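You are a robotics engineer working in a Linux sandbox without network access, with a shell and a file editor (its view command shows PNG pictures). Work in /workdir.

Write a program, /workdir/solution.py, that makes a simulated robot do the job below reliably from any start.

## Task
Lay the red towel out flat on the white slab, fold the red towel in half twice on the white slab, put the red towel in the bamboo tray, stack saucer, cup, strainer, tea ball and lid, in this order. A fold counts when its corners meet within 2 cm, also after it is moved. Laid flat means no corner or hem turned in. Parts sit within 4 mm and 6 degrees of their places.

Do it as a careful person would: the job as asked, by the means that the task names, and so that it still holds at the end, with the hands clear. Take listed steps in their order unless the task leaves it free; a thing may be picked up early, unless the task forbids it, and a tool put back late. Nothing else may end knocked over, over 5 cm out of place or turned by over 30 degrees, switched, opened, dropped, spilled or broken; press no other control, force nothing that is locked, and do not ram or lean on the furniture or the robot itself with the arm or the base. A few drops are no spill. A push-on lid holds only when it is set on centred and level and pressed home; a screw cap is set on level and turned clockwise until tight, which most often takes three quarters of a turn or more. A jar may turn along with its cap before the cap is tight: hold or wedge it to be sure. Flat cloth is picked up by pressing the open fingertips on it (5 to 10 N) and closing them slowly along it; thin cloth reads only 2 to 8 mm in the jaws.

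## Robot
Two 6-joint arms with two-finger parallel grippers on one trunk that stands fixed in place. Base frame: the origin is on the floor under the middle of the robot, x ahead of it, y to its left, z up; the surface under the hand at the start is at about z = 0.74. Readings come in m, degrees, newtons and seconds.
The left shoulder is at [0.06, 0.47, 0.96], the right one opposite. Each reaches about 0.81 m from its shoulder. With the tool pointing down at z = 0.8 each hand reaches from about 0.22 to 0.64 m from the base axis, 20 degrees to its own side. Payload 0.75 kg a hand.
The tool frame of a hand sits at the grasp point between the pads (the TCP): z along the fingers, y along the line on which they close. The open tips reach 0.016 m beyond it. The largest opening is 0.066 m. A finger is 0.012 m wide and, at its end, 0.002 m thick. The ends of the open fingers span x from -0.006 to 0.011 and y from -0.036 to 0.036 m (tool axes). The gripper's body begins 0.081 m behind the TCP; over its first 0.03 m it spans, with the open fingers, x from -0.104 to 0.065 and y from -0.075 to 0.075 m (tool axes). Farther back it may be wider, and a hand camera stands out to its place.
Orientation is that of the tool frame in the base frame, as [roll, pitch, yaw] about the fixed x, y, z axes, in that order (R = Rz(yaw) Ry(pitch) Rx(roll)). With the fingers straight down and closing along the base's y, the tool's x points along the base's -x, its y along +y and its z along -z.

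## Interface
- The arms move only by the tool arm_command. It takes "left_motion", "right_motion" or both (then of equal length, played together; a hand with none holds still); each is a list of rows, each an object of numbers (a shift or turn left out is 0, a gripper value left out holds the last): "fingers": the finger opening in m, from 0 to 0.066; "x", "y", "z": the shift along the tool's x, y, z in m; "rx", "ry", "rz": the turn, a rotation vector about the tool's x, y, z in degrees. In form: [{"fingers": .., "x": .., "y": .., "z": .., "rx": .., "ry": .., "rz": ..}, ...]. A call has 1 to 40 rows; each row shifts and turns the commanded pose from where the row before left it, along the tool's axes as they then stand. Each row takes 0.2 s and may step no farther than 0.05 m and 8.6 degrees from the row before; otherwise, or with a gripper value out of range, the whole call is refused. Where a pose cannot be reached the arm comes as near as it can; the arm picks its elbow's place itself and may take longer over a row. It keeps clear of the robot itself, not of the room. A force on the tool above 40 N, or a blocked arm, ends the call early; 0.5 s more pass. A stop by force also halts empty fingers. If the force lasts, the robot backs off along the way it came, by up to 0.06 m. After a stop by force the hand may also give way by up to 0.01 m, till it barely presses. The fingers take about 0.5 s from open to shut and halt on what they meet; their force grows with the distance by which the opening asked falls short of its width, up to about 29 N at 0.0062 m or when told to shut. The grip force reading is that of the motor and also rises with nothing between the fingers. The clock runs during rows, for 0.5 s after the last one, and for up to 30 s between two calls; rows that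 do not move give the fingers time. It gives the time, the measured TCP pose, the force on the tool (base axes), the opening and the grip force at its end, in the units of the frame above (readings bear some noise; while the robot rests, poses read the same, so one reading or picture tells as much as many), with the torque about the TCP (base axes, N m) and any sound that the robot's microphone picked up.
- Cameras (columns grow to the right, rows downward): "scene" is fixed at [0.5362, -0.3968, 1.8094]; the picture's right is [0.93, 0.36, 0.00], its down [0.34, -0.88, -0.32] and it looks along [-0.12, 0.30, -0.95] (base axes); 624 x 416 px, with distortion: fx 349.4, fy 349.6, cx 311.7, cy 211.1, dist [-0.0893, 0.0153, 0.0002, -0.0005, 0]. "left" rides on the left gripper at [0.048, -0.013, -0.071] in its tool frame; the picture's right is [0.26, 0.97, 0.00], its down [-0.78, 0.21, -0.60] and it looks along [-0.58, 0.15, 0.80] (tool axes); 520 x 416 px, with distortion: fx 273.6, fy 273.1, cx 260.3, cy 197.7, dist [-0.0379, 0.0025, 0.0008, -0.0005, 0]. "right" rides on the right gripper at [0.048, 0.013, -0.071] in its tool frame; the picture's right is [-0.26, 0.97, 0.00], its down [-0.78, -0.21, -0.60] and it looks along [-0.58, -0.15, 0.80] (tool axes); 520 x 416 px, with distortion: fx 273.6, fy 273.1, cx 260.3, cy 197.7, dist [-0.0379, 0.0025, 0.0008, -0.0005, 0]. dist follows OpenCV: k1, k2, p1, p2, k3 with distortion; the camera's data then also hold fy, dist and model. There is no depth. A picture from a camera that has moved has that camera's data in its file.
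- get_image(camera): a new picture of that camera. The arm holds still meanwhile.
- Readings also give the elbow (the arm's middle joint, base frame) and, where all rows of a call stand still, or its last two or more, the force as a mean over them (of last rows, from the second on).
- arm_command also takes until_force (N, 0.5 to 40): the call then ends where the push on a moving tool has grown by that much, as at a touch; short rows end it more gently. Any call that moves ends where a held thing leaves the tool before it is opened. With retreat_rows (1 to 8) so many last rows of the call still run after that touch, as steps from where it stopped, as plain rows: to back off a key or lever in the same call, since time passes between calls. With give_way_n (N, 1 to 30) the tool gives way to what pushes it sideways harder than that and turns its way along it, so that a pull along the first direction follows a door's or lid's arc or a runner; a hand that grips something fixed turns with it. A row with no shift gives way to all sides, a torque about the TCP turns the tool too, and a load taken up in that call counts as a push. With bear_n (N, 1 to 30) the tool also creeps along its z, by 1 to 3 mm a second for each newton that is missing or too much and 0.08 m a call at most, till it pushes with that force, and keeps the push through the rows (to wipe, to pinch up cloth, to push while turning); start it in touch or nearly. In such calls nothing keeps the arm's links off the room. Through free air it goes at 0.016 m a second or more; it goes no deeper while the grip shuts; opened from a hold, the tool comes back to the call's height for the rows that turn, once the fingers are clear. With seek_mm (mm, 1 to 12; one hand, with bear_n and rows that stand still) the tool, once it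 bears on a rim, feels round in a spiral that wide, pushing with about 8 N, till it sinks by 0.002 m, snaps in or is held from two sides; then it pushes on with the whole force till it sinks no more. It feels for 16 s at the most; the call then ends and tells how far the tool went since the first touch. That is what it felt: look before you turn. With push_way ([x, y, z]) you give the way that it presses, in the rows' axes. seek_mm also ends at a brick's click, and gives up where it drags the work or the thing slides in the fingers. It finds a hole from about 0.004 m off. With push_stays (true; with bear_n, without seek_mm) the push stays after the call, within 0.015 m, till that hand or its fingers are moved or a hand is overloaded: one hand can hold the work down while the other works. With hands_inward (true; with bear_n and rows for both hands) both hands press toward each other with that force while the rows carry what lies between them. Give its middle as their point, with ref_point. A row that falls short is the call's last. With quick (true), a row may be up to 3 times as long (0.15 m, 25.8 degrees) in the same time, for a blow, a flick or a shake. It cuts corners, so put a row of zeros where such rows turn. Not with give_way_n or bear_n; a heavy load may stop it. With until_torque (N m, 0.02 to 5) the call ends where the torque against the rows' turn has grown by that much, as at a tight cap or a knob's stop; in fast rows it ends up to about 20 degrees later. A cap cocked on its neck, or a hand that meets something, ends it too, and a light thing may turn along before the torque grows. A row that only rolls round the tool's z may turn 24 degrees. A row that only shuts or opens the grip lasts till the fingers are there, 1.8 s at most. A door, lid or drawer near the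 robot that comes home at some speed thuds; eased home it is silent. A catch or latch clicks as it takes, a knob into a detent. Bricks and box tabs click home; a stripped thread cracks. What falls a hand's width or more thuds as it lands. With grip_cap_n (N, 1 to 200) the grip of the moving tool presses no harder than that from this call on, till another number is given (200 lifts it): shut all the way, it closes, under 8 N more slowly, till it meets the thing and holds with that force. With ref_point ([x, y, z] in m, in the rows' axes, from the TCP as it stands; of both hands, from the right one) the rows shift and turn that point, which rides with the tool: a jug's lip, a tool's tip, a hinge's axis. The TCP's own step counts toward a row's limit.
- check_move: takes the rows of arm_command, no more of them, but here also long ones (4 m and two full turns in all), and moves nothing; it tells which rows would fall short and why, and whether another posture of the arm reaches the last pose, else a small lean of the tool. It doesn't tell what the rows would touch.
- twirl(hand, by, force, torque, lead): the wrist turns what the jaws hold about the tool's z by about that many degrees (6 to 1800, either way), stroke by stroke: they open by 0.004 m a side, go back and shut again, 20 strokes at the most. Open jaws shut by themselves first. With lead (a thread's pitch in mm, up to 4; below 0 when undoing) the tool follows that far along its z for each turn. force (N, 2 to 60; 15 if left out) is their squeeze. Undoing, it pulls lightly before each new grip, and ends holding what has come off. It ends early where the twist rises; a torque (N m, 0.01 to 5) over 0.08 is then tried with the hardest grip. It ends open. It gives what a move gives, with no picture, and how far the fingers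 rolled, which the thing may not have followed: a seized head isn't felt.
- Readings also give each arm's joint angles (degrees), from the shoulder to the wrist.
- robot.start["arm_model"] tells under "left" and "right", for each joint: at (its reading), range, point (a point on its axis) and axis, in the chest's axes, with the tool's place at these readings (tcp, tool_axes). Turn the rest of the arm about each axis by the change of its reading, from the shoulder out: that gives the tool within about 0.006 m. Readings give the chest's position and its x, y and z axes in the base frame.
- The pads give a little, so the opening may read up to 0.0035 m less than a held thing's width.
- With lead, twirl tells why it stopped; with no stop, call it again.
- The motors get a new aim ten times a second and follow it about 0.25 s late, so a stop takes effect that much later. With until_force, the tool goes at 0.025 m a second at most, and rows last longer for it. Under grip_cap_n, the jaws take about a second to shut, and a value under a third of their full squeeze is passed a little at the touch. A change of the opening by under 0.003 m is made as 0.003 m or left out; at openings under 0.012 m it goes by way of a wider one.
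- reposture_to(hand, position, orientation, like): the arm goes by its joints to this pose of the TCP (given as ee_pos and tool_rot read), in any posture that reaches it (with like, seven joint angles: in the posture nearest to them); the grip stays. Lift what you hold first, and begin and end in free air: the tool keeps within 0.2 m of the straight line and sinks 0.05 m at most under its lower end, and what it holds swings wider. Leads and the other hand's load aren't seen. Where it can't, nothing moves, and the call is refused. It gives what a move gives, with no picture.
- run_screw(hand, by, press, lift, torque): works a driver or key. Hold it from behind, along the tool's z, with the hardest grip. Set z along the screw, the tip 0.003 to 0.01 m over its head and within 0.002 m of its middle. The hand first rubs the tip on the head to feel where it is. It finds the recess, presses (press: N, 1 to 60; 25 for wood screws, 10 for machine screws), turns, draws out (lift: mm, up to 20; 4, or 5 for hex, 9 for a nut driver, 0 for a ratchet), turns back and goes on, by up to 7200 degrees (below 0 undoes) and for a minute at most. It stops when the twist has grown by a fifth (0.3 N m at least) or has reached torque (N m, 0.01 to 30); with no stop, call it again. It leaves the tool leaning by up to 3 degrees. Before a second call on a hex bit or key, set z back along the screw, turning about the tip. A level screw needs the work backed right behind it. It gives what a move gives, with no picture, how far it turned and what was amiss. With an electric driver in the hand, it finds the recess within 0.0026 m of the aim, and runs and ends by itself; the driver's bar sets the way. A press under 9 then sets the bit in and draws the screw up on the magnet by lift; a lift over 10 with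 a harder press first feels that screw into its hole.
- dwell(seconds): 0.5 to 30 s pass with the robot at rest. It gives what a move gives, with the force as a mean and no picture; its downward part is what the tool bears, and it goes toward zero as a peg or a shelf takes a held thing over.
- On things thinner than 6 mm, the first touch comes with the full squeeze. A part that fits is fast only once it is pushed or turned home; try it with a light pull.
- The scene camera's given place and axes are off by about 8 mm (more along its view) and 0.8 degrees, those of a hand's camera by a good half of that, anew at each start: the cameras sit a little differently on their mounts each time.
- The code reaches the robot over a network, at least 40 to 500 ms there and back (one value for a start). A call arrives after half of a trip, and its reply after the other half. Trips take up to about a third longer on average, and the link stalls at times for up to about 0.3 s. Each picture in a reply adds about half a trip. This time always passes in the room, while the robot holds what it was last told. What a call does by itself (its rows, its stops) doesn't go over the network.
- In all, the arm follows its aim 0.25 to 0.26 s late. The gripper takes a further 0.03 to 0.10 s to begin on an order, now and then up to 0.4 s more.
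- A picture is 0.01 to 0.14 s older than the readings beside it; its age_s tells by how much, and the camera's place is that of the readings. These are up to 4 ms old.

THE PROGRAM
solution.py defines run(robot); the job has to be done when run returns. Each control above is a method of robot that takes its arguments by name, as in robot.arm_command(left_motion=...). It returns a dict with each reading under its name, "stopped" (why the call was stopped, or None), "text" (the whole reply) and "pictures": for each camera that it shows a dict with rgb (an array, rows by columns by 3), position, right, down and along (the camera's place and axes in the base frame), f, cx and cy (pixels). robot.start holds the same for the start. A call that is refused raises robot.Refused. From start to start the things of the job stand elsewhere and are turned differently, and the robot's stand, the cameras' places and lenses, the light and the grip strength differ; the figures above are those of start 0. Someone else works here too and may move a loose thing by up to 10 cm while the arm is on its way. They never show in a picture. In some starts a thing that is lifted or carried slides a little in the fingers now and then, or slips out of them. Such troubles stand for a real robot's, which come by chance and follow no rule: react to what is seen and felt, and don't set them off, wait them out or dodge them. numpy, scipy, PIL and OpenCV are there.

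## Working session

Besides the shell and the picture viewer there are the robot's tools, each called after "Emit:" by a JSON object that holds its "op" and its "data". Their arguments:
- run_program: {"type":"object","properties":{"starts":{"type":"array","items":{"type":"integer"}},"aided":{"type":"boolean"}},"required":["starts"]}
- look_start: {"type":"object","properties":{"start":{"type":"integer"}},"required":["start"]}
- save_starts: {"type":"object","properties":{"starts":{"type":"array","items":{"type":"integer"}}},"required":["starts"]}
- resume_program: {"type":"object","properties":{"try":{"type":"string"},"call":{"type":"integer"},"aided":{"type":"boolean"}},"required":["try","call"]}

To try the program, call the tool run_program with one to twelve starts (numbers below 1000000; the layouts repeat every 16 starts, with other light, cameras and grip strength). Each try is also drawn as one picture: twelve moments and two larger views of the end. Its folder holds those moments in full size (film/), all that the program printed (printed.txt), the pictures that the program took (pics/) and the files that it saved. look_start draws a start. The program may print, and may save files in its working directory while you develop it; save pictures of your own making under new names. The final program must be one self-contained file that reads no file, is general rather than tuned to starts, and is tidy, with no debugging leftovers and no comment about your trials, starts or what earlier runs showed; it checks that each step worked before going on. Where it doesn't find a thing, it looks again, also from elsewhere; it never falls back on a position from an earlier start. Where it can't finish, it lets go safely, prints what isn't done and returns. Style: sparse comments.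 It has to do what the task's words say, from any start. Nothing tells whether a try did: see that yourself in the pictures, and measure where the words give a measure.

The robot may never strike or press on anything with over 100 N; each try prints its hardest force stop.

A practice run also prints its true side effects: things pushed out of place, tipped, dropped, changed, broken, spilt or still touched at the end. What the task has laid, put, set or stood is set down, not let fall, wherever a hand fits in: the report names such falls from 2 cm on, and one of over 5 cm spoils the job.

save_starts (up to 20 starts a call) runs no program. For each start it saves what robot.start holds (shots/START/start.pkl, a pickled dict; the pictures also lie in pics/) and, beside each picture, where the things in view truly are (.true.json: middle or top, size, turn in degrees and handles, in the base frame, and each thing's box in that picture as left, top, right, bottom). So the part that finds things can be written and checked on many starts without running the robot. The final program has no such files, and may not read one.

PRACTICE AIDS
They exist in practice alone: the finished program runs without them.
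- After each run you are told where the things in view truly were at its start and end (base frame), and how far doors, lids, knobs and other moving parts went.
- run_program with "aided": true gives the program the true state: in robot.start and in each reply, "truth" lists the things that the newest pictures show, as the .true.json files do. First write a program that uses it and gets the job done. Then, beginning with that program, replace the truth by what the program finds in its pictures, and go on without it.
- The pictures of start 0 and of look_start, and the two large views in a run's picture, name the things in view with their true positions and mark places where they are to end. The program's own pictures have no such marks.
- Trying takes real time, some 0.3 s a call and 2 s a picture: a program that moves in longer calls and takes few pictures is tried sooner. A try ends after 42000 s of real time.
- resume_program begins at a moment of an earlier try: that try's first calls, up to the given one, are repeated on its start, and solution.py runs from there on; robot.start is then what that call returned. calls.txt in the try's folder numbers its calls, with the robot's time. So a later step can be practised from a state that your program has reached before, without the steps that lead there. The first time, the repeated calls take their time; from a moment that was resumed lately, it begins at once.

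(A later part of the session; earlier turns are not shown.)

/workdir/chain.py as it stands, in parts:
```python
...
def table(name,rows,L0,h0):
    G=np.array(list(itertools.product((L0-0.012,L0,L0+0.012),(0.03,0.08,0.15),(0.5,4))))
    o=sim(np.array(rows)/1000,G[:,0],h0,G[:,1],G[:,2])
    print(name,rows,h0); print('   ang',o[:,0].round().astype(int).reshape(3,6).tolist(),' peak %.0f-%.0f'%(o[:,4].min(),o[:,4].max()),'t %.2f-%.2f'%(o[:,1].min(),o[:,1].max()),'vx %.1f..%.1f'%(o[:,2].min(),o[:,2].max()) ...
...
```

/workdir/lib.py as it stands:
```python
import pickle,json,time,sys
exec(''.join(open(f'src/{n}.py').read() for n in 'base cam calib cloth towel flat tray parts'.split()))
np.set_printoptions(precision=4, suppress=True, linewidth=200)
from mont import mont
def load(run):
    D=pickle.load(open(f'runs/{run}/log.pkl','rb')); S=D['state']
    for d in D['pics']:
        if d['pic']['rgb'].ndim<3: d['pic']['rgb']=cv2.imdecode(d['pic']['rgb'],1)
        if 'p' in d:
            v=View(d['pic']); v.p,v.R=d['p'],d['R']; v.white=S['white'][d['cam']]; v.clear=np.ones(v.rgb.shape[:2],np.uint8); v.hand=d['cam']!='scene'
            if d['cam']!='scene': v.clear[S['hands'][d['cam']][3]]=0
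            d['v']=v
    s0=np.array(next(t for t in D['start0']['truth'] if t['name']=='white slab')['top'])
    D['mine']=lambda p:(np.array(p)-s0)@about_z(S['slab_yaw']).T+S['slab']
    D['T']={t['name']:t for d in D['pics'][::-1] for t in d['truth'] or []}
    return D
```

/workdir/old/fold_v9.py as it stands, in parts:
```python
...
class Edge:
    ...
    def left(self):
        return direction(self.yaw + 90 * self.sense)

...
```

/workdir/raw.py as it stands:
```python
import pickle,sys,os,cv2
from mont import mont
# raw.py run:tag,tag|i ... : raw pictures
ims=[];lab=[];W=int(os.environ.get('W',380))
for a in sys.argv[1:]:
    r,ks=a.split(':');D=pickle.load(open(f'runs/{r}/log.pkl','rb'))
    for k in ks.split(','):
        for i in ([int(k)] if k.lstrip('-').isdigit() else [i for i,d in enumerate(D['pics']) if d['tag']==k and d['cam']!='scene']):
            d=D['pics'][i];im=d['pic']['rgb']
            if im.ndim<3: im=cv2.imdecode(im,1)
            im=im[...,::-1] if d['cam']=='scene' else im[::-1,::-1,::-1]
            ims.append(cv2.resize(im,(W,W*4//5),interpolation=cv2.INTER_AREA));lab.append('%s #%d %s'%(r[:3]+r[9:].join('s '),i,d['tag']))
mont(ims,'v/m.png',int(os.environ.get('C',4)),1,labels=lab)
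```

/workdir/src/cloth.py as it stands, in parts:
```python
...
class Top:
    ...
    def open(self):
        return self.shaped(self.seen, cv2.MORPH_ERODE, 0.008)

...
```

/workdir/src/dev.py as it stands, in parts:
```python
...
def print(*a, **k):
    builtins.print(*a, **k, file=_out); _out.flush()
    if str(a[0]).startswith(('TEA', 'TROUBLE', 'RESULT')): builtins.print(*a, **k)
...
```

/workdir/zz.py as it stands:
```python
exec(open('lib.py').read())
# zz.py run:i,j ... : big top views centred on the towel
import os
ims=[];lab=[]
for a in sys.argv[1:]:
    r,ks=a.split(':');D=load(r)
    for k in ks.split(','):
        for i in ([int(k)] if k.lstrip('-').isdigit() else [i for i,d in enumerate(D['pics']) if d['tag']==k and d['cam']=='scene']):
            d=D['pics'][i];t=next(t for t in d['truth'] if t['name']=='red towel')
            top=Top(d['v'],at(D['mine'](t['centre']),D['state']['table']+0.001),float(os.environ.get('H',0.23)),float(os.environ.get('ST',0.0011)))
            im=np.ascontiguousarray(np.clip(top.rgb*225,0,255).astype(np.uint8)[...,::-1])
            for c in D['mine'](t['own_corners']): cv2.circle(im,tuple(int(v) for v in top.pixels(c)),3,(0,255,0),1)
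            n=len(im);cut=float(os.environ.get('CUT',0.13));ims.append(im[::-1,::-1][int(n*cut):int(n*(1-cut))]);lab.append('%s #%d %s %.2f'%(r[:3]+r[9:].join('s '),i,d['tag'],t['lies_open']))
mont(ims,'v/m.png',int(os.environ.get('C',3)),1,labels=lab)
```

Emit:
{"op": "resume_program", "data": {"try": "129_start1", "call": 209, "aided": true}}

```text
start 1: the program ran to its end; ended at 350 s after 12 calls; force stops 0; side effects: towel tray was pushed out of place; tea towel is still touched; picture: runs/131_start1/film.png
truly, at the start (base frame, m): red towel middle [0.51, 0.071, 0.762], its own corners [[0.546, 0.179, 0.742], [0.462, 0.063, 0.741], [0.536, -0.044, 0.741], [0.604, 0.169, 0.741]], 24% lying open; white slab top [0.448, -0.02, 0.74], turned -90.0 degrees; towel tray top [0.408, -0.339, 0.746], turned -89.0 degrees; green saucer middle [0.306, 0.364, 0.757], turned -4.0 degrees; green tea cup middle [0.402, 0.37, 0.783], turned -92.0 degrees; tea strainer middle [0.427, 0.254, 0.771], turned -108.0 degrees; pressed tea ball middle [0.512, 0.271, 0.762], turned -94.0 degrees; green cup lid middle [0.548, 0.386, 0.766], turned 112.0 degrees; tea board middle [0.402, 0.323, 0.747], turned -92.0 degrees; bamboo tray middle [0.408, -0.339, 0.751], turned -89.0 degrees
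truly, at the end (base frame, m): red towel middle [0.354, -0.149, 0.749], its own corners [[0.393, -0.041, 0.745], [0.391, -0.059, 0.741], [0.387, -0.045, 0.742], [0.391, -0.04, 0.744]], 22% lying open; white slab top [0.448, -0.02, 0.74], turned -90.0 degrees; towel tray top [0.449, -0.523, 0.746], turned -164.0 degrees; green saucer middle [0.306, 0.364, 0.757], turned -4.0 degrees; green tea cup middle [0.402, 0.37, 0.783], turned -92.0 degrees; tea strainer middle [0.427, 0.254, 0.771], turned -108.0 degrees; pressed tea ball middle [0.512, 0.271, 0.762], turned -94.0 degrees; green cup lid middle [0.548, 0.386, 0.766], turned 112.0 degrees; tea board middle [0.402, 0.323, 0.747], turned -92.0 degrees; bamboo tray middle [0.449, -0.523, 0.751], turned -164.0 degrees
```

Emit:
{"op": "resume_program", "data": {"try": "129_start1", "call": 209, "aided": true}}

```text
start 1: the program ran to its end; ended at 348 s after 12 calls; force stops 0; side effects: towel tray was pushed out of place; tea towel is still touched; picture: runs/132_start1/film.png
truly, at the start (base frame, m): red towel middle [0.51, 0.071, 0.762], its own corners [[0.546, 0.179, 0.742], [0.462, 0.063, 0.741], [0.536, -0.044, 0.741], [0.604, 0.169, 0.741]], 24% lying open; white slab top [0.448, -0.02, 0.74], turned -90.0 degrees; towel tray top [0.408, -0.339, 0.746], turned -89.0 degrees; green saucer middle [0.306, 0.364, 0.757], turned -4.0 degrees; green tea cup middle [0.402, 0.37, 0.783], turned -92.0 degrees; tea strainer middle [0.427, 0.254, 0.771], turned -108.0 degrees; pressed tea ball middle [0.512, 0.271, 0.762], turned -94.0 degrees; green cup lid middle [0.548, 0.386, 0.766], turned 112.0 degrees; tea board middle [0.402, 0.323, 0.747], turned -92.0 degrees; bamboo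 tray middle [0.408, -0.339, 0.751], turned -89.0 degrees
truly, at the end (base frame, m): red towel middle [0.36, -0.145, 0.748], its own corners [[0.406, -0.041, 0.746], [0.407, -0.052, 0.741], [0.405, -0.045, 0.743], [0.404, -0.04, 0.745]], 22% lying open; white slab top [0.448, -0.02, 0.74], turned -90.0 degrees; towel tray top [0.449, -0.523, 0.746], turned -164.0 degrees; green saucer middle [0.306, 0.364, 0.757], turned -4.0 degrees; green tea cup middle [0.402, 0.37, 0.783], turned -92.0 degrees; tea strainer middle [0.427, 0.254, 0.771], turned -108.0 degrees; pressed tea ball middle [0.512, 0.271, 0.762], turned -94.0 degrees; green cup lid middle [0.548, 0.386, 0.766], turned 112.0 degrees; tea board middle [0.402, 0.323, 0.747], turned -92.0 degrees; bamboo tray middle [0.449, -0.523, 0.751], turned -164.0 degrees
```

```bash
cd /workdir; cat runs/13[012]_start1/mine.txt | cut -c1-230 ; W=500 C=3 python3 raw.py "130_start1:hang,touch,down" "131_start1:touch,down" "132_start1:touch,down"
```

```text
VARIANT dict(look=1,start=(0,160),rows=[(130,100),(153,90)])
hang t=340 pairs 23 14 cross 9 7 all 23 [[-8, 60, 5], [15, 56, 3], [9, 56, 1], [-5, 52, 1]] hands [-117, 225, 59] [0, -2, 151] 0.0659 0.0032
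touch t=342 pairs 24 8 cross 2 21 all 24 [[58, 80, 4], [82, 79, 1], [61, 72, 1], [59, 80, 2]] hands [-116, 226, 61] [153, 1, 88] 0.0659 0.0032
down t=348 pairs 18 6 cross 2 15 all 18 [[89, 70, 6], [106, 71, 1], [92, 65, 3], [89, 70, 4]] hands [-56, 229, 61] [239, 2, 12] 0.0659 0.0034
VARIANT dict(start=(80,180),rows=[(0,180),(100,130),(140,80)])
hang t=334 pairs 23 12 cross 14 8 all 23 [[61, 63, 23], [84, 60, 21], [77, 60, 19], [68, 53, 16]] hands [-454, 87, 292] [78, -1, 169] 0.0659 0.0032
touch t=335 pairs 17 7 cross 2 15 all 18 [[55, 78, 5], [69, 69, 1], [54, 70, 2], [53, 77, 4]] hands [-454, 88, 292] [141, -2, 82] 0.0659 0.0032
down t=346 pairs 18 7 cross 2 14 all 18 [[91, 64, 5], [107, 58, 1], [94, 57, 2], [90, 62, 4]] hands [-57, 226, 55] [240, 0, 10] 0.0659 0.0029
VARIANT dict(start=(0,185),rows=[(125,125),(190,70)])
hang t=333 pairs 23 13 cross 13 7 all 23 [[-11, 60, 32], [12, 57, 30], [5, 58, 28], [-5, 50, 25]] hands [-454, 87, 292] [0, -3, 177] 0.0659 0.0032
touch t=334 pairs 14 7 cross 2 8 all 14 [[92, 86, 5], [104, 82, 1], [97, 82, 3], [90, 85, 4]] hands [-454, 87, 292] [190, 1, 70] 0.0659 0.0032
down t=344 pairs 12 5 cross 2 8 all 13 [[94, 76, 6], [105, 75, 1], [98, 74, 3], [93, 75, 5]] hands [-56, 227, 56] [241, 1, 7] 0.0659 0.0029
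```

View /workdir/v/m.png

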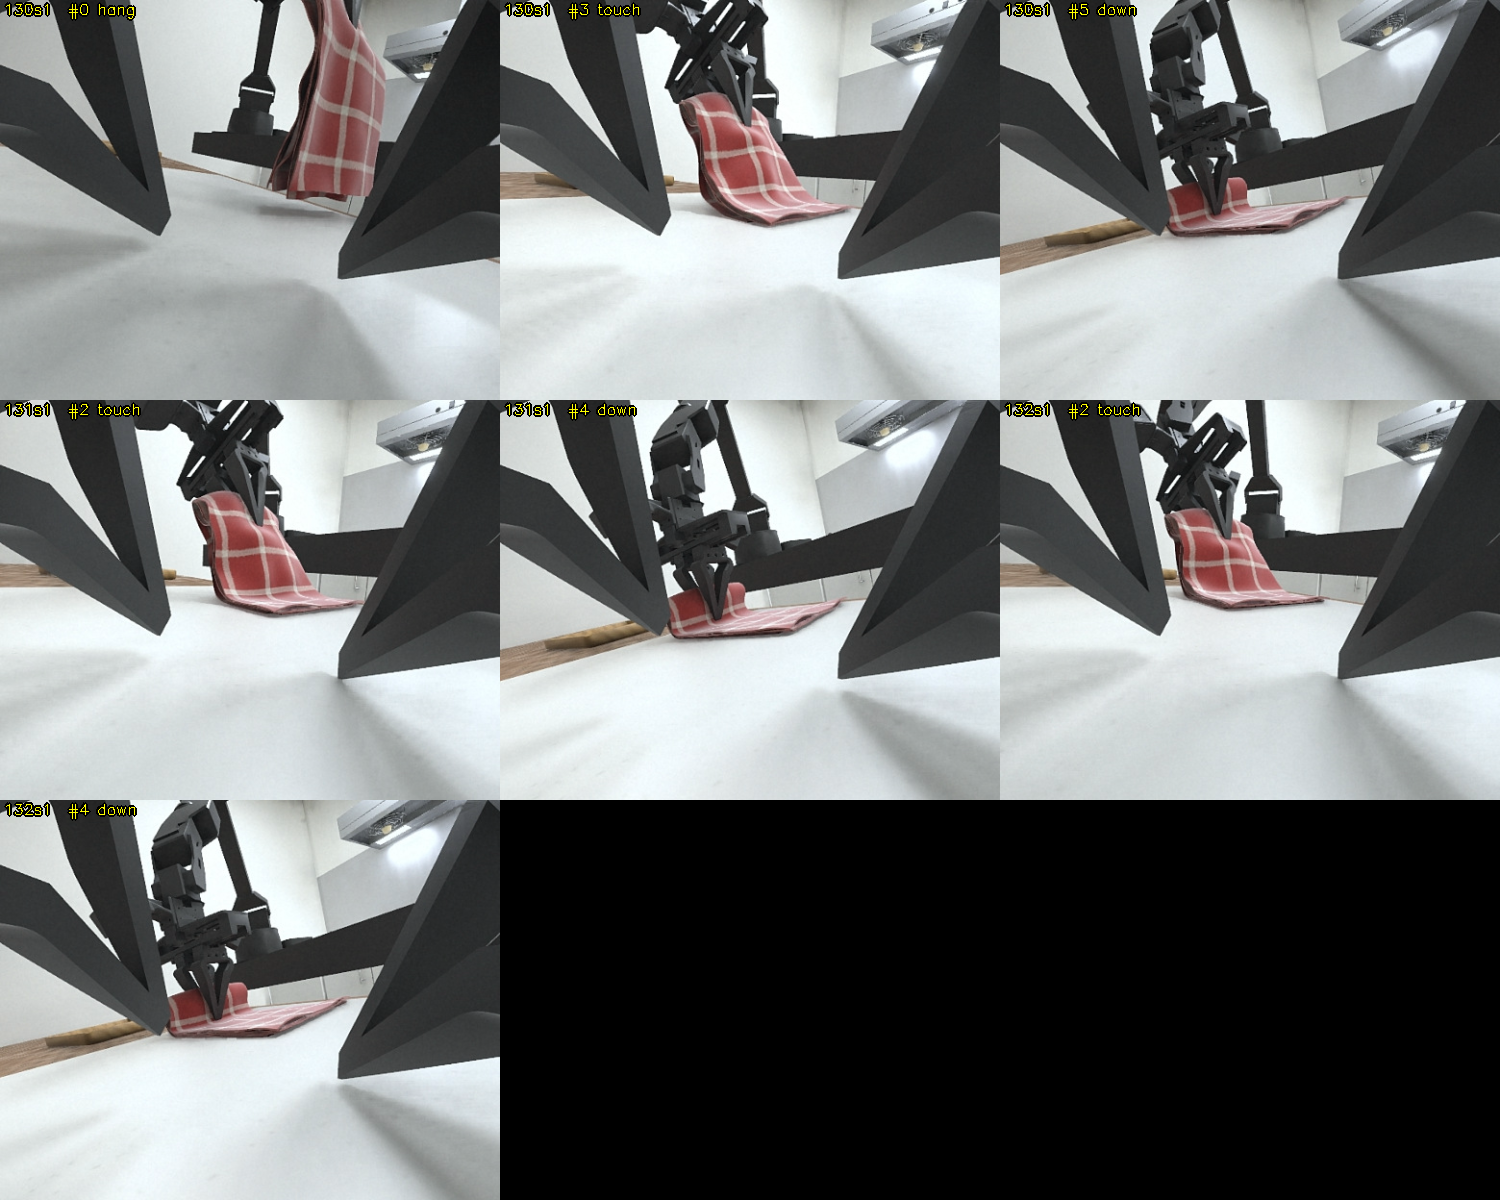

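```bash
cd /workdir
cat > first.py <<'E'
import pickle,sys,glob
# first.py NNN tag after : specs of the first picture with tag after each picture with another
out=[]
for f in sorted(glob.glob(f'runs/{sys.argv[1]}_start*/log.pkl'),key=lambda f:int(f.split('start')[1].split('/')[0])):
    D=pickle.load(open(f,'rb'));armed=False;ks=[]
    for i,d in enumerate(D['pics']):
        if d['tag']==sys.argv[3]: armed=True
        if d['tag']==sys.argv[2] and armed and d['cam']=='scene': ks.append(i);armed=False
    if ks: out.append(f.split('/')[1]+':'+','.join(map(str,ks)))
print(*out)
E
H=.25 ST=.002 C=6 CUT=0.1 python3 zz.py $(python3 first.py 122 smooth taut); sed -n 1,60p old/fold_v9.py
```

```text
# ---------------------------------------------------------------- folding

V = dict(end1=0.02, shift=0.0, over=0.009, stop=9) #D


class Edge:
    """An edge of the towel, pleated by both hands near its ends.

    middle lies between the hands, and yaw is the heading from there into the cloth: away from the robot for sense 1, toward it for -1."""

    def __init__(self, rig, ends, sense, insets, tilts):
        self.rig, self.sense, self.insets = rig, sense, insets
        self.yaw = heading(ends[0] - ends[1]) - 90 * sense
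        rig.go({h: self.above(h, end) for h, end in zip(rig.hands, ends)}, rest=1)
        middle, yaw, self.width = edge_between(*(see_corner(rig, h, end, self.yaw, h.side * sense) for h, end in zip(rig.hands, ends)))
        if abs(self.width - dist(*ends)) > 0.03:
            raise Slip
        self.yaw, self.apart = yaw + 90 - 90 * sense, self.width - sum(insets)
        self.middle = at(middle, rig.table) + (insets[1] - insets[0]) / 2 * self.left
        self.tilts = {}
        for h, wish in zip(rig.hands, tilts):
            needed = [h.tilt_for(self.spot(h, ahead, 0), self.yaw + 90 * max(sense, h.side), wish) for ahead in (0.01, 0.035)]
            self.tilts[h] = min(max(wish, *(90 if tilt is None else tilt for tilt in needed)), wish + 24)

    @property
    def left(self):
        return direction(self.yaw + 90 * self.sense)

    def spot(self, h, ahead, height):
        return self.middle + ahead * direction(self.yaw) + h.side * self.apart / 2 * self.left + height * UP

    def tool(self, h, p, tilt):
        return tool(min(wrap(self.yaw + 90 * max(self.sense, h.side)), h.bearing(p) + 165), tilt)

    def above(self, h, end):
        inward = min(self.sense, h.side) < 0
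        p = at(end + 0.015 * direction(self.yaw) + 0.02 * inward * h.side * self.left, self.rig.table + 0.085)
        return p, h.ease(p, self.tool(h, p, 8 * inward)), OPEN

    def poses(self, ahead, height, roll=0.0):
        """The jaws stand across the edge, pointing forward by roll or as the reach needs."""
        spots = {h: self.spot(h, ahead, height) for h in self.rig.hands}
        for roll in np.radians(np.arange(roll, 50 if height > 0.025 else roll + 1)):
            poses = {h: (p, turned(roll * direction(self.yaw - 90)) @ self.tool(h, p, self.tilts[h])) for h, p in spots.items()}
            if all(h.reaches(p, R, 3) or abs(wrap(h.bearing(p) - self.yaw)) > 60 for h, (p, R) in poses.items()):
                break
        return {h: (p, h.ease(p, R, 1)) for h, (p, R) in poses.items()}

    def pleat(self, depths, drop):
        """The inner fingertips hold the cloth down this far in while the outer ones, lower by drop, push its edge in along the table."""
        def pose(h, gap, height=0.0):
            return self.poses(depths[h] - gap / 2, height, np.degrees(drop / gap))[h]

        rig, gaps = self.rig, np.linspace(0.043 if self.sense > 0 else 0.05, 0.013, 7)
        rig.go({h: [(*pose(h, gaps[0], height), gaps[0]) for height in (0.05, 0.016)] for h in depths})
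        rig.settle(depths, 0.002)
        rig.go({h: pose(h, gaps[0], 0.001) for h in depths}, step=0.005, free=False)
        for _ in range(4):
```

View /workdir/v/m.png

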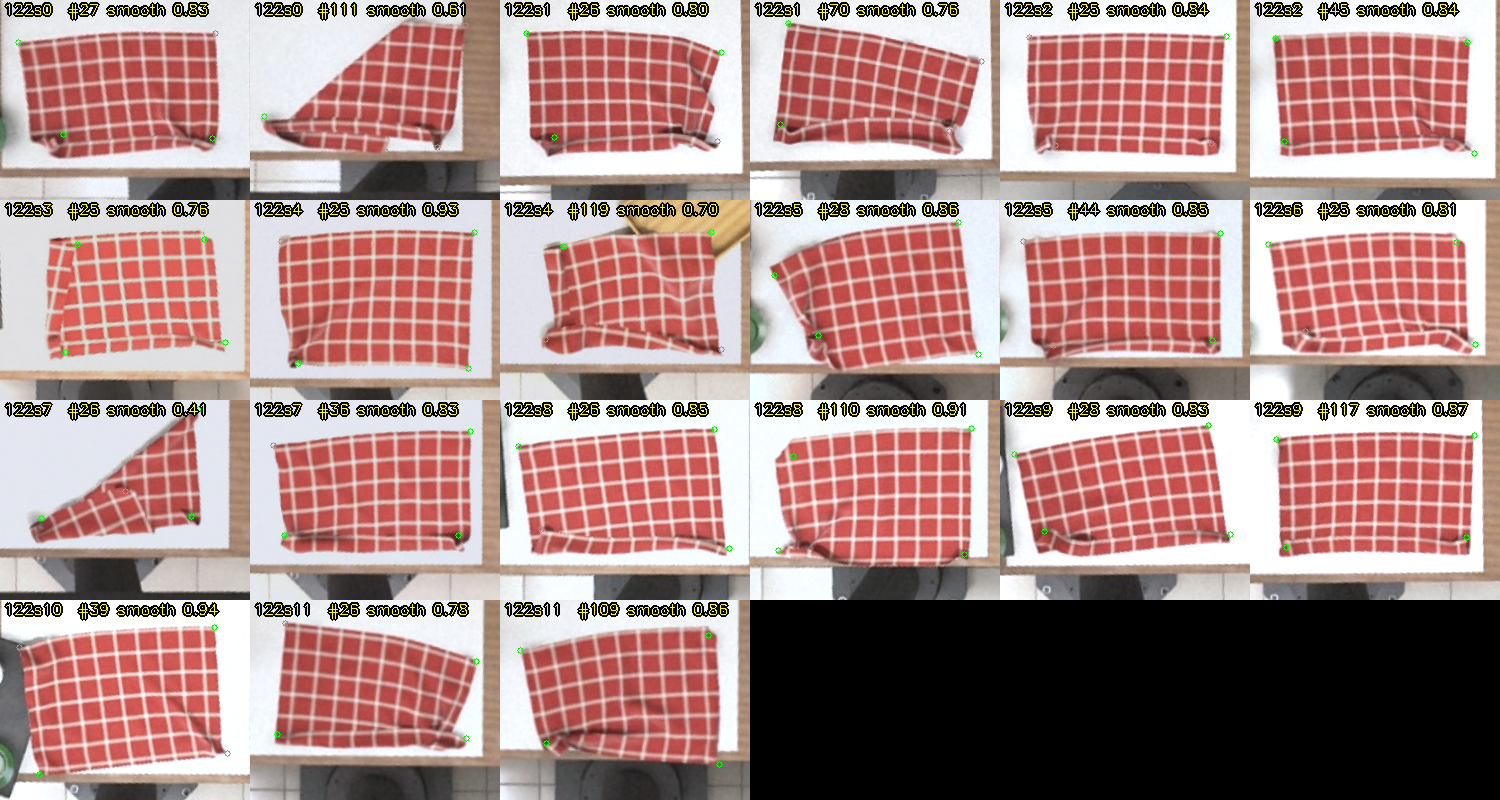

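```bash
cd /workdir && python3 - <<'E'
from chain import *
table('132',[(125,-55),(65,-52)],0.148,0.177)
table('f1',[(115,-45),(55,-45)],0.11,0.14)
table('f1',[(115,-55),(45,-30)],0.11,0.14)
table('lay',[(120,-35),(120,-70),(50,-50)],0.25,0.29)
table('lay',[(120,-45),(110,-75),(50,-50)],0.25,0.285)
table('lay',[(60,-10),(120,-60),(90,-80)],0.25,0.29)
table('lay',[(125,-30),(125,-50),(60,-60)],0.25,0.29)
E
cat src/tea.py | sed -n 1,400p
```

```text
132 [(125, -55), (65, -52)] 0.177
   ang [[59, 57, 46, 47, 31, 34], [70, 64, 54, 52, 39, 39], [78, 69, 56, 49, 34, 27]]  peak 27-79 t 0.26-0.37 vx 0.1..1.1 x 2..75
f1 [(115, -45), (55, -45)] 0.14
   ang [[36, 40, 23, 30, 7, 19], [51, 52, 40, 42, 27, 31], [63, 59, 49, 47, 35, 35]]  peak 34-69 t 0.27-0.37 vx 0.4..1.2 x 20..84
f1 [(115, -55), (45, -30)] 0.14
   ang [[45, 47, 32, 37, 14, 22], [58, 56, 45, 46, 31, 34], [69, 64, 50, 48, 35, 33]]  peak 33-70 t 0.25-0.35 vx 0.3..1.1 x 8..69
lay [(120, -35), (120, -70), (50, -50)] 0.29
   ang [[51, 40, 38, 36, 26, 30], [61, 48, 47, 41, 34, 32], [69, 55, 54, 45, 39, 34]]  peak 34-75 t 0.38-0.49 vx 0.4..1.2 x 27..99
lay [(120, -45), (110, -75), (50, -50)] 0.285
   ang [[66, 54, 50, 44, 36, 34], [73, 59, 56, 47, 40, 35], [75, 54, 49, 29, 29, 20]]  peak 20-76 t 0.31-0.44 vx 0.1..1.0 x 1..74
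lay [(60, -10), (120, -60), (90, -80)] 0.29
   ang [[12, 30, 19, 32, 20, 29], [16, 23, 17, 25, 18, 24], [28, 23, 22, 21, 17, 19]]  peak 19-36 t 0.39-0.56 vx 0.3..0.8 x 28..91
lay [(125, -30), (125, -50), (60, -60)] 0.29
   ang [[32, 28, 25, 29, 17, 26], [46, 35, 36, 33, 26, 29], [58, 44, 46, 39, 34, 32]]  peak 35-76 t 0.40-0.53 vx 0.6..1.5 x 62..139


# ---------------------------------------------------------------- stacking the tea things

OVERVIEWS = [(0.25, 0.3, 0), (0.42, 0.24, 0), (0.4, 0.42, -30), (0.27, 0.16, 0), (0.5, 0.36, 0), (0.28, 0.44, 0)]
STAND = (0.185, 0.095)      # front of the robot's platform, and its top over the table


def hide(view, points):
    pixels = view.pixels(points)
    pixels = pixels[pixels[:, 0] > -1e3]
    if len(pixels) > 2:
        cv2.fillConvexPoly(view.clear, cv2.convexHull(pixels.round().astype(np.int32)), 0)


def look_past(rig, h):
    """A view with the fingers masked as they stand, and with them what they hold, which is measured anew."""
    view = rig.look(h)
    tip, R = h.pose
    ends = np.array([[(x, y, z) for x in xs for y in (-0.001, thick)] for xs, thick, z in (((-0.007, 0.007), 0.003, 0.001), ((-0.028, 0.024), 0.034, -0.07))])
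    view.clear[:] = 1
    for side in (-1, 1):
        hide(view, tip + (np.linspace(*ends, 15).reshape(-1, 3) + [0, h.gap / 2, 0]) * [1, side, 1] @ R.T)
    if h.load:
        part, foot, axis = h.load[0], tip + R @ h.load[1], R @ h.load[2]
        if part is not BALL:
            fits = [fit_rings([view], part, foot, axis, *doubt) for doubt in ((0.004, 0.0015, 0.2), (0.01, 0.004, 8.0))]
            fit = fits[int(np.nan_to_num(fits[1][2]) > np.nan_to_num(fits[0][2]) + 0.15)]
            if np.linalg.norm(fit[0] - foot) > 0.0025 or fit is fits[1] or not fit[2] > 0.55: print('   in hand', ((fit[0] - foot) * 1000).round(1), np.degrees(fit[1] - axis).round(1), np.round([f[2] for f in fits], 2), h.gap, off_truth(rig, part, *fit[:2])) #D
            if fit[2] > 0.5:
                foot, axis = fit[:2]
                h.load = (part, R.T @ (foot - tip), R.T @ axis)
        hide(view, np.concatenate([foot + z * axis + (part.radius + 0.001) * ROUND @ upright(axis).T for z in (0, part.rings[0, 1])]))
    return view


def room(rig, h, tip, R, gap, but):
    """Least distance from the hand in this pose to the tea things, the table and the robot's platform."""
    centres, radii = h.balls(tip, R, gap)
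    gaps = [np.hypot(np.maximum(centres[:, 0] - STAND[0], 0), np.maximum(centres[:, 2] - rig.table - STAND[1], 0)) - radii,
            (centres[:, 2] - radii - rig.table - BOARD_TOP)[radii > 0.012]]
    for part in PARTS:
        if part.foot is not None and part not in but:
            aside = np.linalg.norm(centres[:, :2] - part.foot[:2], axis=1) - part.radius
            gaps.append(np.hypot(np.maximum(aside, 0), np.maximum(centres[:, 2] - part.foot[2] - part.height, 0)) - radii)
    return float(np.concatenate(gaps).min())


def under(part):
    return [part] + (under(part.base) if part.base else [])


def seat_of(part):
    return at(part.base.foot, SAUCER.foot[2] + sum(p.seat for p in under(part)))


def gripping(part, foot, axis, yaw, tilt):
    R = upright(axis) @ tool(yaw, tilt)
    return foot + part.grip[1] * axis + part.grip[2] * R[:, 2], R


def opening(part):
    return min(OPEN, part.grip[0] + 0.02)


def plan_grip(rig, h, part):
    """Yaw and tilt of the grip, and the yaw at the stack, that leave the most room and are nearest to upright."""
    def best_yaw(foot, axis, tilt, but):
        ways = []
        for off in range(-90, 91, 15):
            tip, R = gripping(part, foot, axis, h.bearing(foot) + off, tilt)
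            poses = [tip, tip + 0.03 * UP + 0.02 * R[:, 0], tip + 0.06 * UP]
            if all(h.reaches(p, R, 1.5) for p in poses):
                free = min(room(rig, h, p, R, opening(part), but) for p in poses)
                ways.append((min(free, 0.012) + min(free, 0.002) * 4 - 4e-5 * abs(off), h.bearing(foot) + off))
        return max(ways, default=(-1, 0))

    plans = []
    for tilt in range(-9, 50, 3):
        (a, yaw), (b, yaw_there) = best_yaw(part.foot, part.axis, tilt, under(part) if stacked(part, 0.03) else [part]), best_yaw(seat_of(part), UP, tilt, under(part))
        plans.append((a + b - 2e-4 * abs(tilt), yaw, tilt, yaw_there))
    if max(plans)[0] < 0:
        raise Trouble(f'the {part.name} cannot be gripped where it is')
    return max(plans)[1:]


def stacked(part, within):
    return part.base is not None and part.base.foot is not None and dist(part.foot, part.base.foot) < within


def seated(part, within):
    return stacked(part, within) and part.axis[2] > np.cos(np.radians(5)) and abs(part.foot[2] - seat_of(part)[2]) < 0.0035


def has(h, part):
    return -0.0055 < h.gap - part.grip[0] < 0.0025


def move(rig, h, path, **options):
    """Raises Slip if the hand loses its load on the way."""
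    for _ in range(2):
        played = rig.go({h: path}, **options)
        if h.load and not has(h, h.load[0]):
            raise Slip
        if played or not h.load:
            break
        path = path[-2:]


def travel(rig, h, tip, R):
    """Up, across over all the tea things, and down."""
    now, R_now = h.goal
    gap, hanging = (None, np.linalg.norm(h.load[1])) if h.load else (OPEN, 0.0)
    height = max([p.foot[2] + p.height for p in PARTS if p.foot is not None] + [rig.table + 0.08]) + hanging + 0.03
    if dist(now, tip) < 0.04 and np.linalg.norm(turn_between(R_now, R)) < 0.3:
        move(rig, h, [(tip, R, gap)], step=0.02, rest=1)
    else:
        move(rig, h, [(at(now, max(now[2], height)), None, gap), (at(tip, max(tip[2], height)), R), (tip, R)], step=0.025, rest=1)


def likeliest(rig, views, part, centre, half, in_turn=True):
    """The part's foot: on the table or the board, clear of the others, or in its seat if that is ready."""
    taken = [(p.foot, p.radius) for p in PARTS if p.foot is not None and p is not part]
    found = [spot(views, part, centre, (rig.table, rig.table + BOARD_TOP), taken, half)]
    if in_turn and part.base:
        foot, score = spot(views, part, seat_of(part), [seat_of(part)[2]], (), 0.07)
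        found += [(foot, score)] * (foot is not None and dist(foot, seat_of(part)) < 0.025)
    if in_turn: print('   spot', part.name, found) #D
    return max(found, key=lambda f: f[1])[0]


def search(rig, h, parts, views=3):
    """Finds these parts in pictures from above."""
    seen = []
    for x, y, yaw in OVERVIEWS[:views]:
        travel(rig, h, np.array([x, y, rig.table + 0.3]), tool(yaw))
        seen.append(look_past(rig, h))
    for part in parts:
        part.foot, part.axis = None, UP
    for part in sorted(parts, key=[SAUCER, CUP, LID, STRAINER, BALL].index):
        part.foot = likeliest(rig, seen, part, (0.5, 0.3), 0.34, len(parts) == 1)


def inspect(rig, h, part, R=None):
    """A close look at the part where it was last seen. Gives the view if it is there, and updates its pose."""
    for again in range(2):
        inside = part is BALL and stacked(part, 0.02)
        top = part.foot + (STRAINER.height if inside else part.height) * UP
        R = h.lean(top + 0.05 * UP) if R is None else R
        if h.load:
            tip = top + R @ [0.025, 0.08, -0.12]
        else:
            tip = top + R @ ([0.03, 0, -0.12] if part is SAUCER else [0, 0, -0.085] if inside else [0.012, 0, -0.07])
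        travel(rig, h, at(tip, max(tip[2], rig.table + 0.18 * bool(h.load))), R)
        view = look_past(rig, h)
        if inside:
            part.foot = ball_in(view, seat_of(part))
            if part.foot is not None: print('   ball', ((part.foot - seat_of(part)) * 1000).round(1), off_truth(rig, part, part.foot, UP)) #D
            return None if part.foot is None else view
        levels = [seat_of(part)[2]] if stacked(part, 0.012) else sorted([rig.table, rig.table + BOARD_TOP], key=lambda z: abs(z - part.foot[2]))
        if part is BALL:
            levels = [rig.table + BOARD_TOP * on_board(view, part.foot)]
        foot, axis, support = measure([view], part, part.foot, levels[:1] if h.load and not again else levels)
        if not support > 0.75 or stacked(part, 0.02): print('   see', part.name, foot, 'tilt %.0f support %.2f' % (np.degrees(np.arccos(axis[2])), support), off_truth(rig, part, foot, axis)) #D
        if support > 0.58:
            if not (h.load and dist(foot, part.foot) < 0.003):
                part.foot, part.axis = foot, axis
            return view
        guess = likeliest(rig, [view], part, part.foot, 0.15)
        if guess is None or dist(guess, part.foot) < 0.005:
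            return None
        part.foot, part.axis = guess, UP


def locate(rig, h, part, R=None):
    for views in (0, 3, 6):
        if views:
            search(rig, h, [part], views)
        view = part.foot is not None and inspect(rig, h, part, R)
        if view:
            return view
    raise Trouble(f'the {part.name} was not found')


def pick(rig, h, part):
    """Grips and lifts the part, and gives the yaw for the hand at the stack; None if it has to be tried again."""
    yaw, tilt, yaw_there = plan_grip(rig, h, part)
    tip, R = gripping(part, part.foot, part.axis, yaw, tilt)
    wide = part.grip[0] > 0.05
    back = 0.02 * wide * unit(R[:, 0] - R[:, 0] @ part.axis * part.axis)
    travel(rig, h, tip + back + (part.height - part.grip[1] + part.grip[2] + 0.02) * part.axis, R)
    foot, _, support = fit_rings([look_past(rig, h)], part, part.foot, part.axis, 0.006, 0.0004, 0.4)
    if not support > 0.5:
        print('   above', ((foot - part.foot) * 1000).round(1), round(support, 2)) #D
        return None
    tip = gripping(part, foot, part.axis, yaw, tilt)[0]
    rig.go({h: [(None, None, opening(part)), (tip + back, R)]}, step=0.008)
    if wide:
        rig.settle([h], 0.001, 4, 0.002)
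        rig.go({h: (tip, R)}, step=0.006)
    rig.settle([h], 0.0015, 5, 0.001 if part is BALL else 0.002)
    e = h.tip - tip #D
    rig.fingers([h], 0, grip_cap_n=part.grip[3])
    print('   at grip', (e * 1000).round(1), 'tilt', tilt, 'gap', h.gap, rig.last[h.name + '_grip_force']) #D
    if not has(h, part):
        rig.fingers([h], opening(part))
        rig.go({h: (h.goal[0] + 0.05 * UP,)}, step=0.012)
        return None
    tip, R = h.pose
    pad = R.T @ (foot + part.grip[1] * part.axis - tip) * [1, 0, 1]
    h.load = (part, pad - part.grip[1] * R.T @ part.axis, R.T @ part.axis)
    move(rig, h, [(h.goal[0] + 0.03 * UP,)], step=0.01)
    part.foot = None
    return yaw_there


def holding(h, target, yaw):
    """The pose that holds the load level with its foot at target."""
    level = upright(h.goal[1] @ h.load[2]).T @ h.goal[1]
    R = about_z(np.radians(yaw + 90 - heading(level[:, 1]))) @ level
    return target - R @ h.load[1], R


def place(rig, h, yaw, bias):
    """Lets the held part go just over its seat."""
    part = h.load[0]
    base, mouth = part.base, part.base.height - part.seat

    def over(height):
        return holding(h, seat_of(part) + bias + height * UP, yaw)

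    for k in range(4):
        known = base.foot
        if k or dist(h.tip, known) > 0.015:
            locate(rig, h, base, over(0)[1])
        if dist(base.foot, known) > 0.003:
            print('   base moved', ((base.foot - known) * 1000).round(1)) #D
            yaw = yaw + h.bearing(base.foot) - h.bearing(known)
            for p in under(base)[1:]:
                p.foot = p.foot + at(base.foot - known, 0)
        travel(rig, h, *over(mouth + 0.012))
        foot, _, support = fit_rings([look_past(rig, h)], SAUCER, SAUCER.foot, UP, 0.004, 0.0004, 0.4)
        print('   low', ((foot - SAUCER.foot) * 1000).round(1), round(support, 2)) #D
        if not support < 0.15:
            break
        move(rig, h, [(h.goal[0] + 0.04 * UP,)])
    move(rig, h, [over(mouth + 0.004)], step=0.006)
    rig.settle([h], 0.001, 5, 0.002)
    tip, R = over(0.003)
    rim = seat_of(part)[2] + mouth
    tip[2] = {BALL: rim - 0.0125, STRAINER: rim + 0.002 + 0.006 * abs(R[2, 0])}.get(part, tip[2])
    move(rig, h, [(tip, R)], step=0.006)
    rig.settle([h], 0.0008 if part is CUP else 0.0012, 8, 0.002)
    print('   down', ((h.tip - over(0)[0]) * 1000).round(1), h.force) #D
    rig.look(h, 'down') #D
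    rig.fingers([h], min(OPEN, part.grip[0] + (0.0025 if part is BALL else 0.012)))
    if part is BALL:
        rig.fingers([h], 0.02)
    h.load, part.foot, part.axis = None, seat_of(part), UP
    rig.go({h: (tip + 0.04 * UP,)}, step=0.008)


def rest_ball(rig, h, spot):
    """Sets the tea ball down in the open, where it rocks onto its flat side. So it lands in the strainer without a leap."""
    travel(rig, h, *holding(h, spot + 0.02 * UP, h.bearing(spot)))
    move(rig, h, [holding(h, spot + 0.001 * UP, h.bearing(spot))], step=0.006)
    rig.settle([h], 0.003, 4, 0.001)
    rig.fingers([h], 0.04)
    h.load, BALL.foot = None, spot
    rig.go({h: (h.goal[0] + 0.04 * UP,)}, step=0.01)


def stack(rig):
    h = rig.left
    search(rig, h, PARTS)
    locate(rig, h, SAUCER)
    vacant = []
    for part in PARTS[1:]:
        print(part.name, rig.last['clock']) #D
        inward = at(SAUCER.foot - part.base.foot, 0)
        bias = unit(inward) * min(np.linalg.norm(inward), 0.001) * (part is STRAINER)
        for k in range(8):
            view = locate(rig, h, part)
            if part is CUP and stacked(CUP, 0.02):
                foot, _, support = fit_rings([view], SAUCER, SAUCER.foot, UP, 0.005, 0.0004, 0.4)
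                SAUCER.foot = foot if support > 0.5 else SAUCER.foot
                print('   cup off', ((CUP.foot - SAUCER.foot) * 1000).round(1), round(support, 2)) #D
                bias = bias - 0.7 * at(CUP.foot - SAUCER.foot, 0) * seated(CUP, 0.004)
            if seated(part, {CUP: 0.0016 if k < 3 else 0.0033, BALL: 0.012}.get(part, 0.004)):
                break
            vacant += [part.foot] * (part in (CUP, STRAINER))
            try:
                yaw = pick(rig, h, part)
                spots = [p for p in vacant if all(q.foot is None or dist(p, q.foot) > q.radius + 0.04 for q in PARTS)]
                if yaw is not None and part is BALL and spots:
                    vacant = []
                    rest_ball(rig, h, min(spots, key=lambda p: dist(p, h.shoulder)))
                elif yaw is not None:
                    place(rig, h, yaw, bias)
            except Slip:
                print('   SLIP', h.gap, h.tip) #D
                h.load, part.foot, part.axis = None, seat_of(part) if dist(h.tip, seat_of(part)) < 0.02 else None, UP
        else:
            raise Trouble(f'the {part.name} is not in its place')
```

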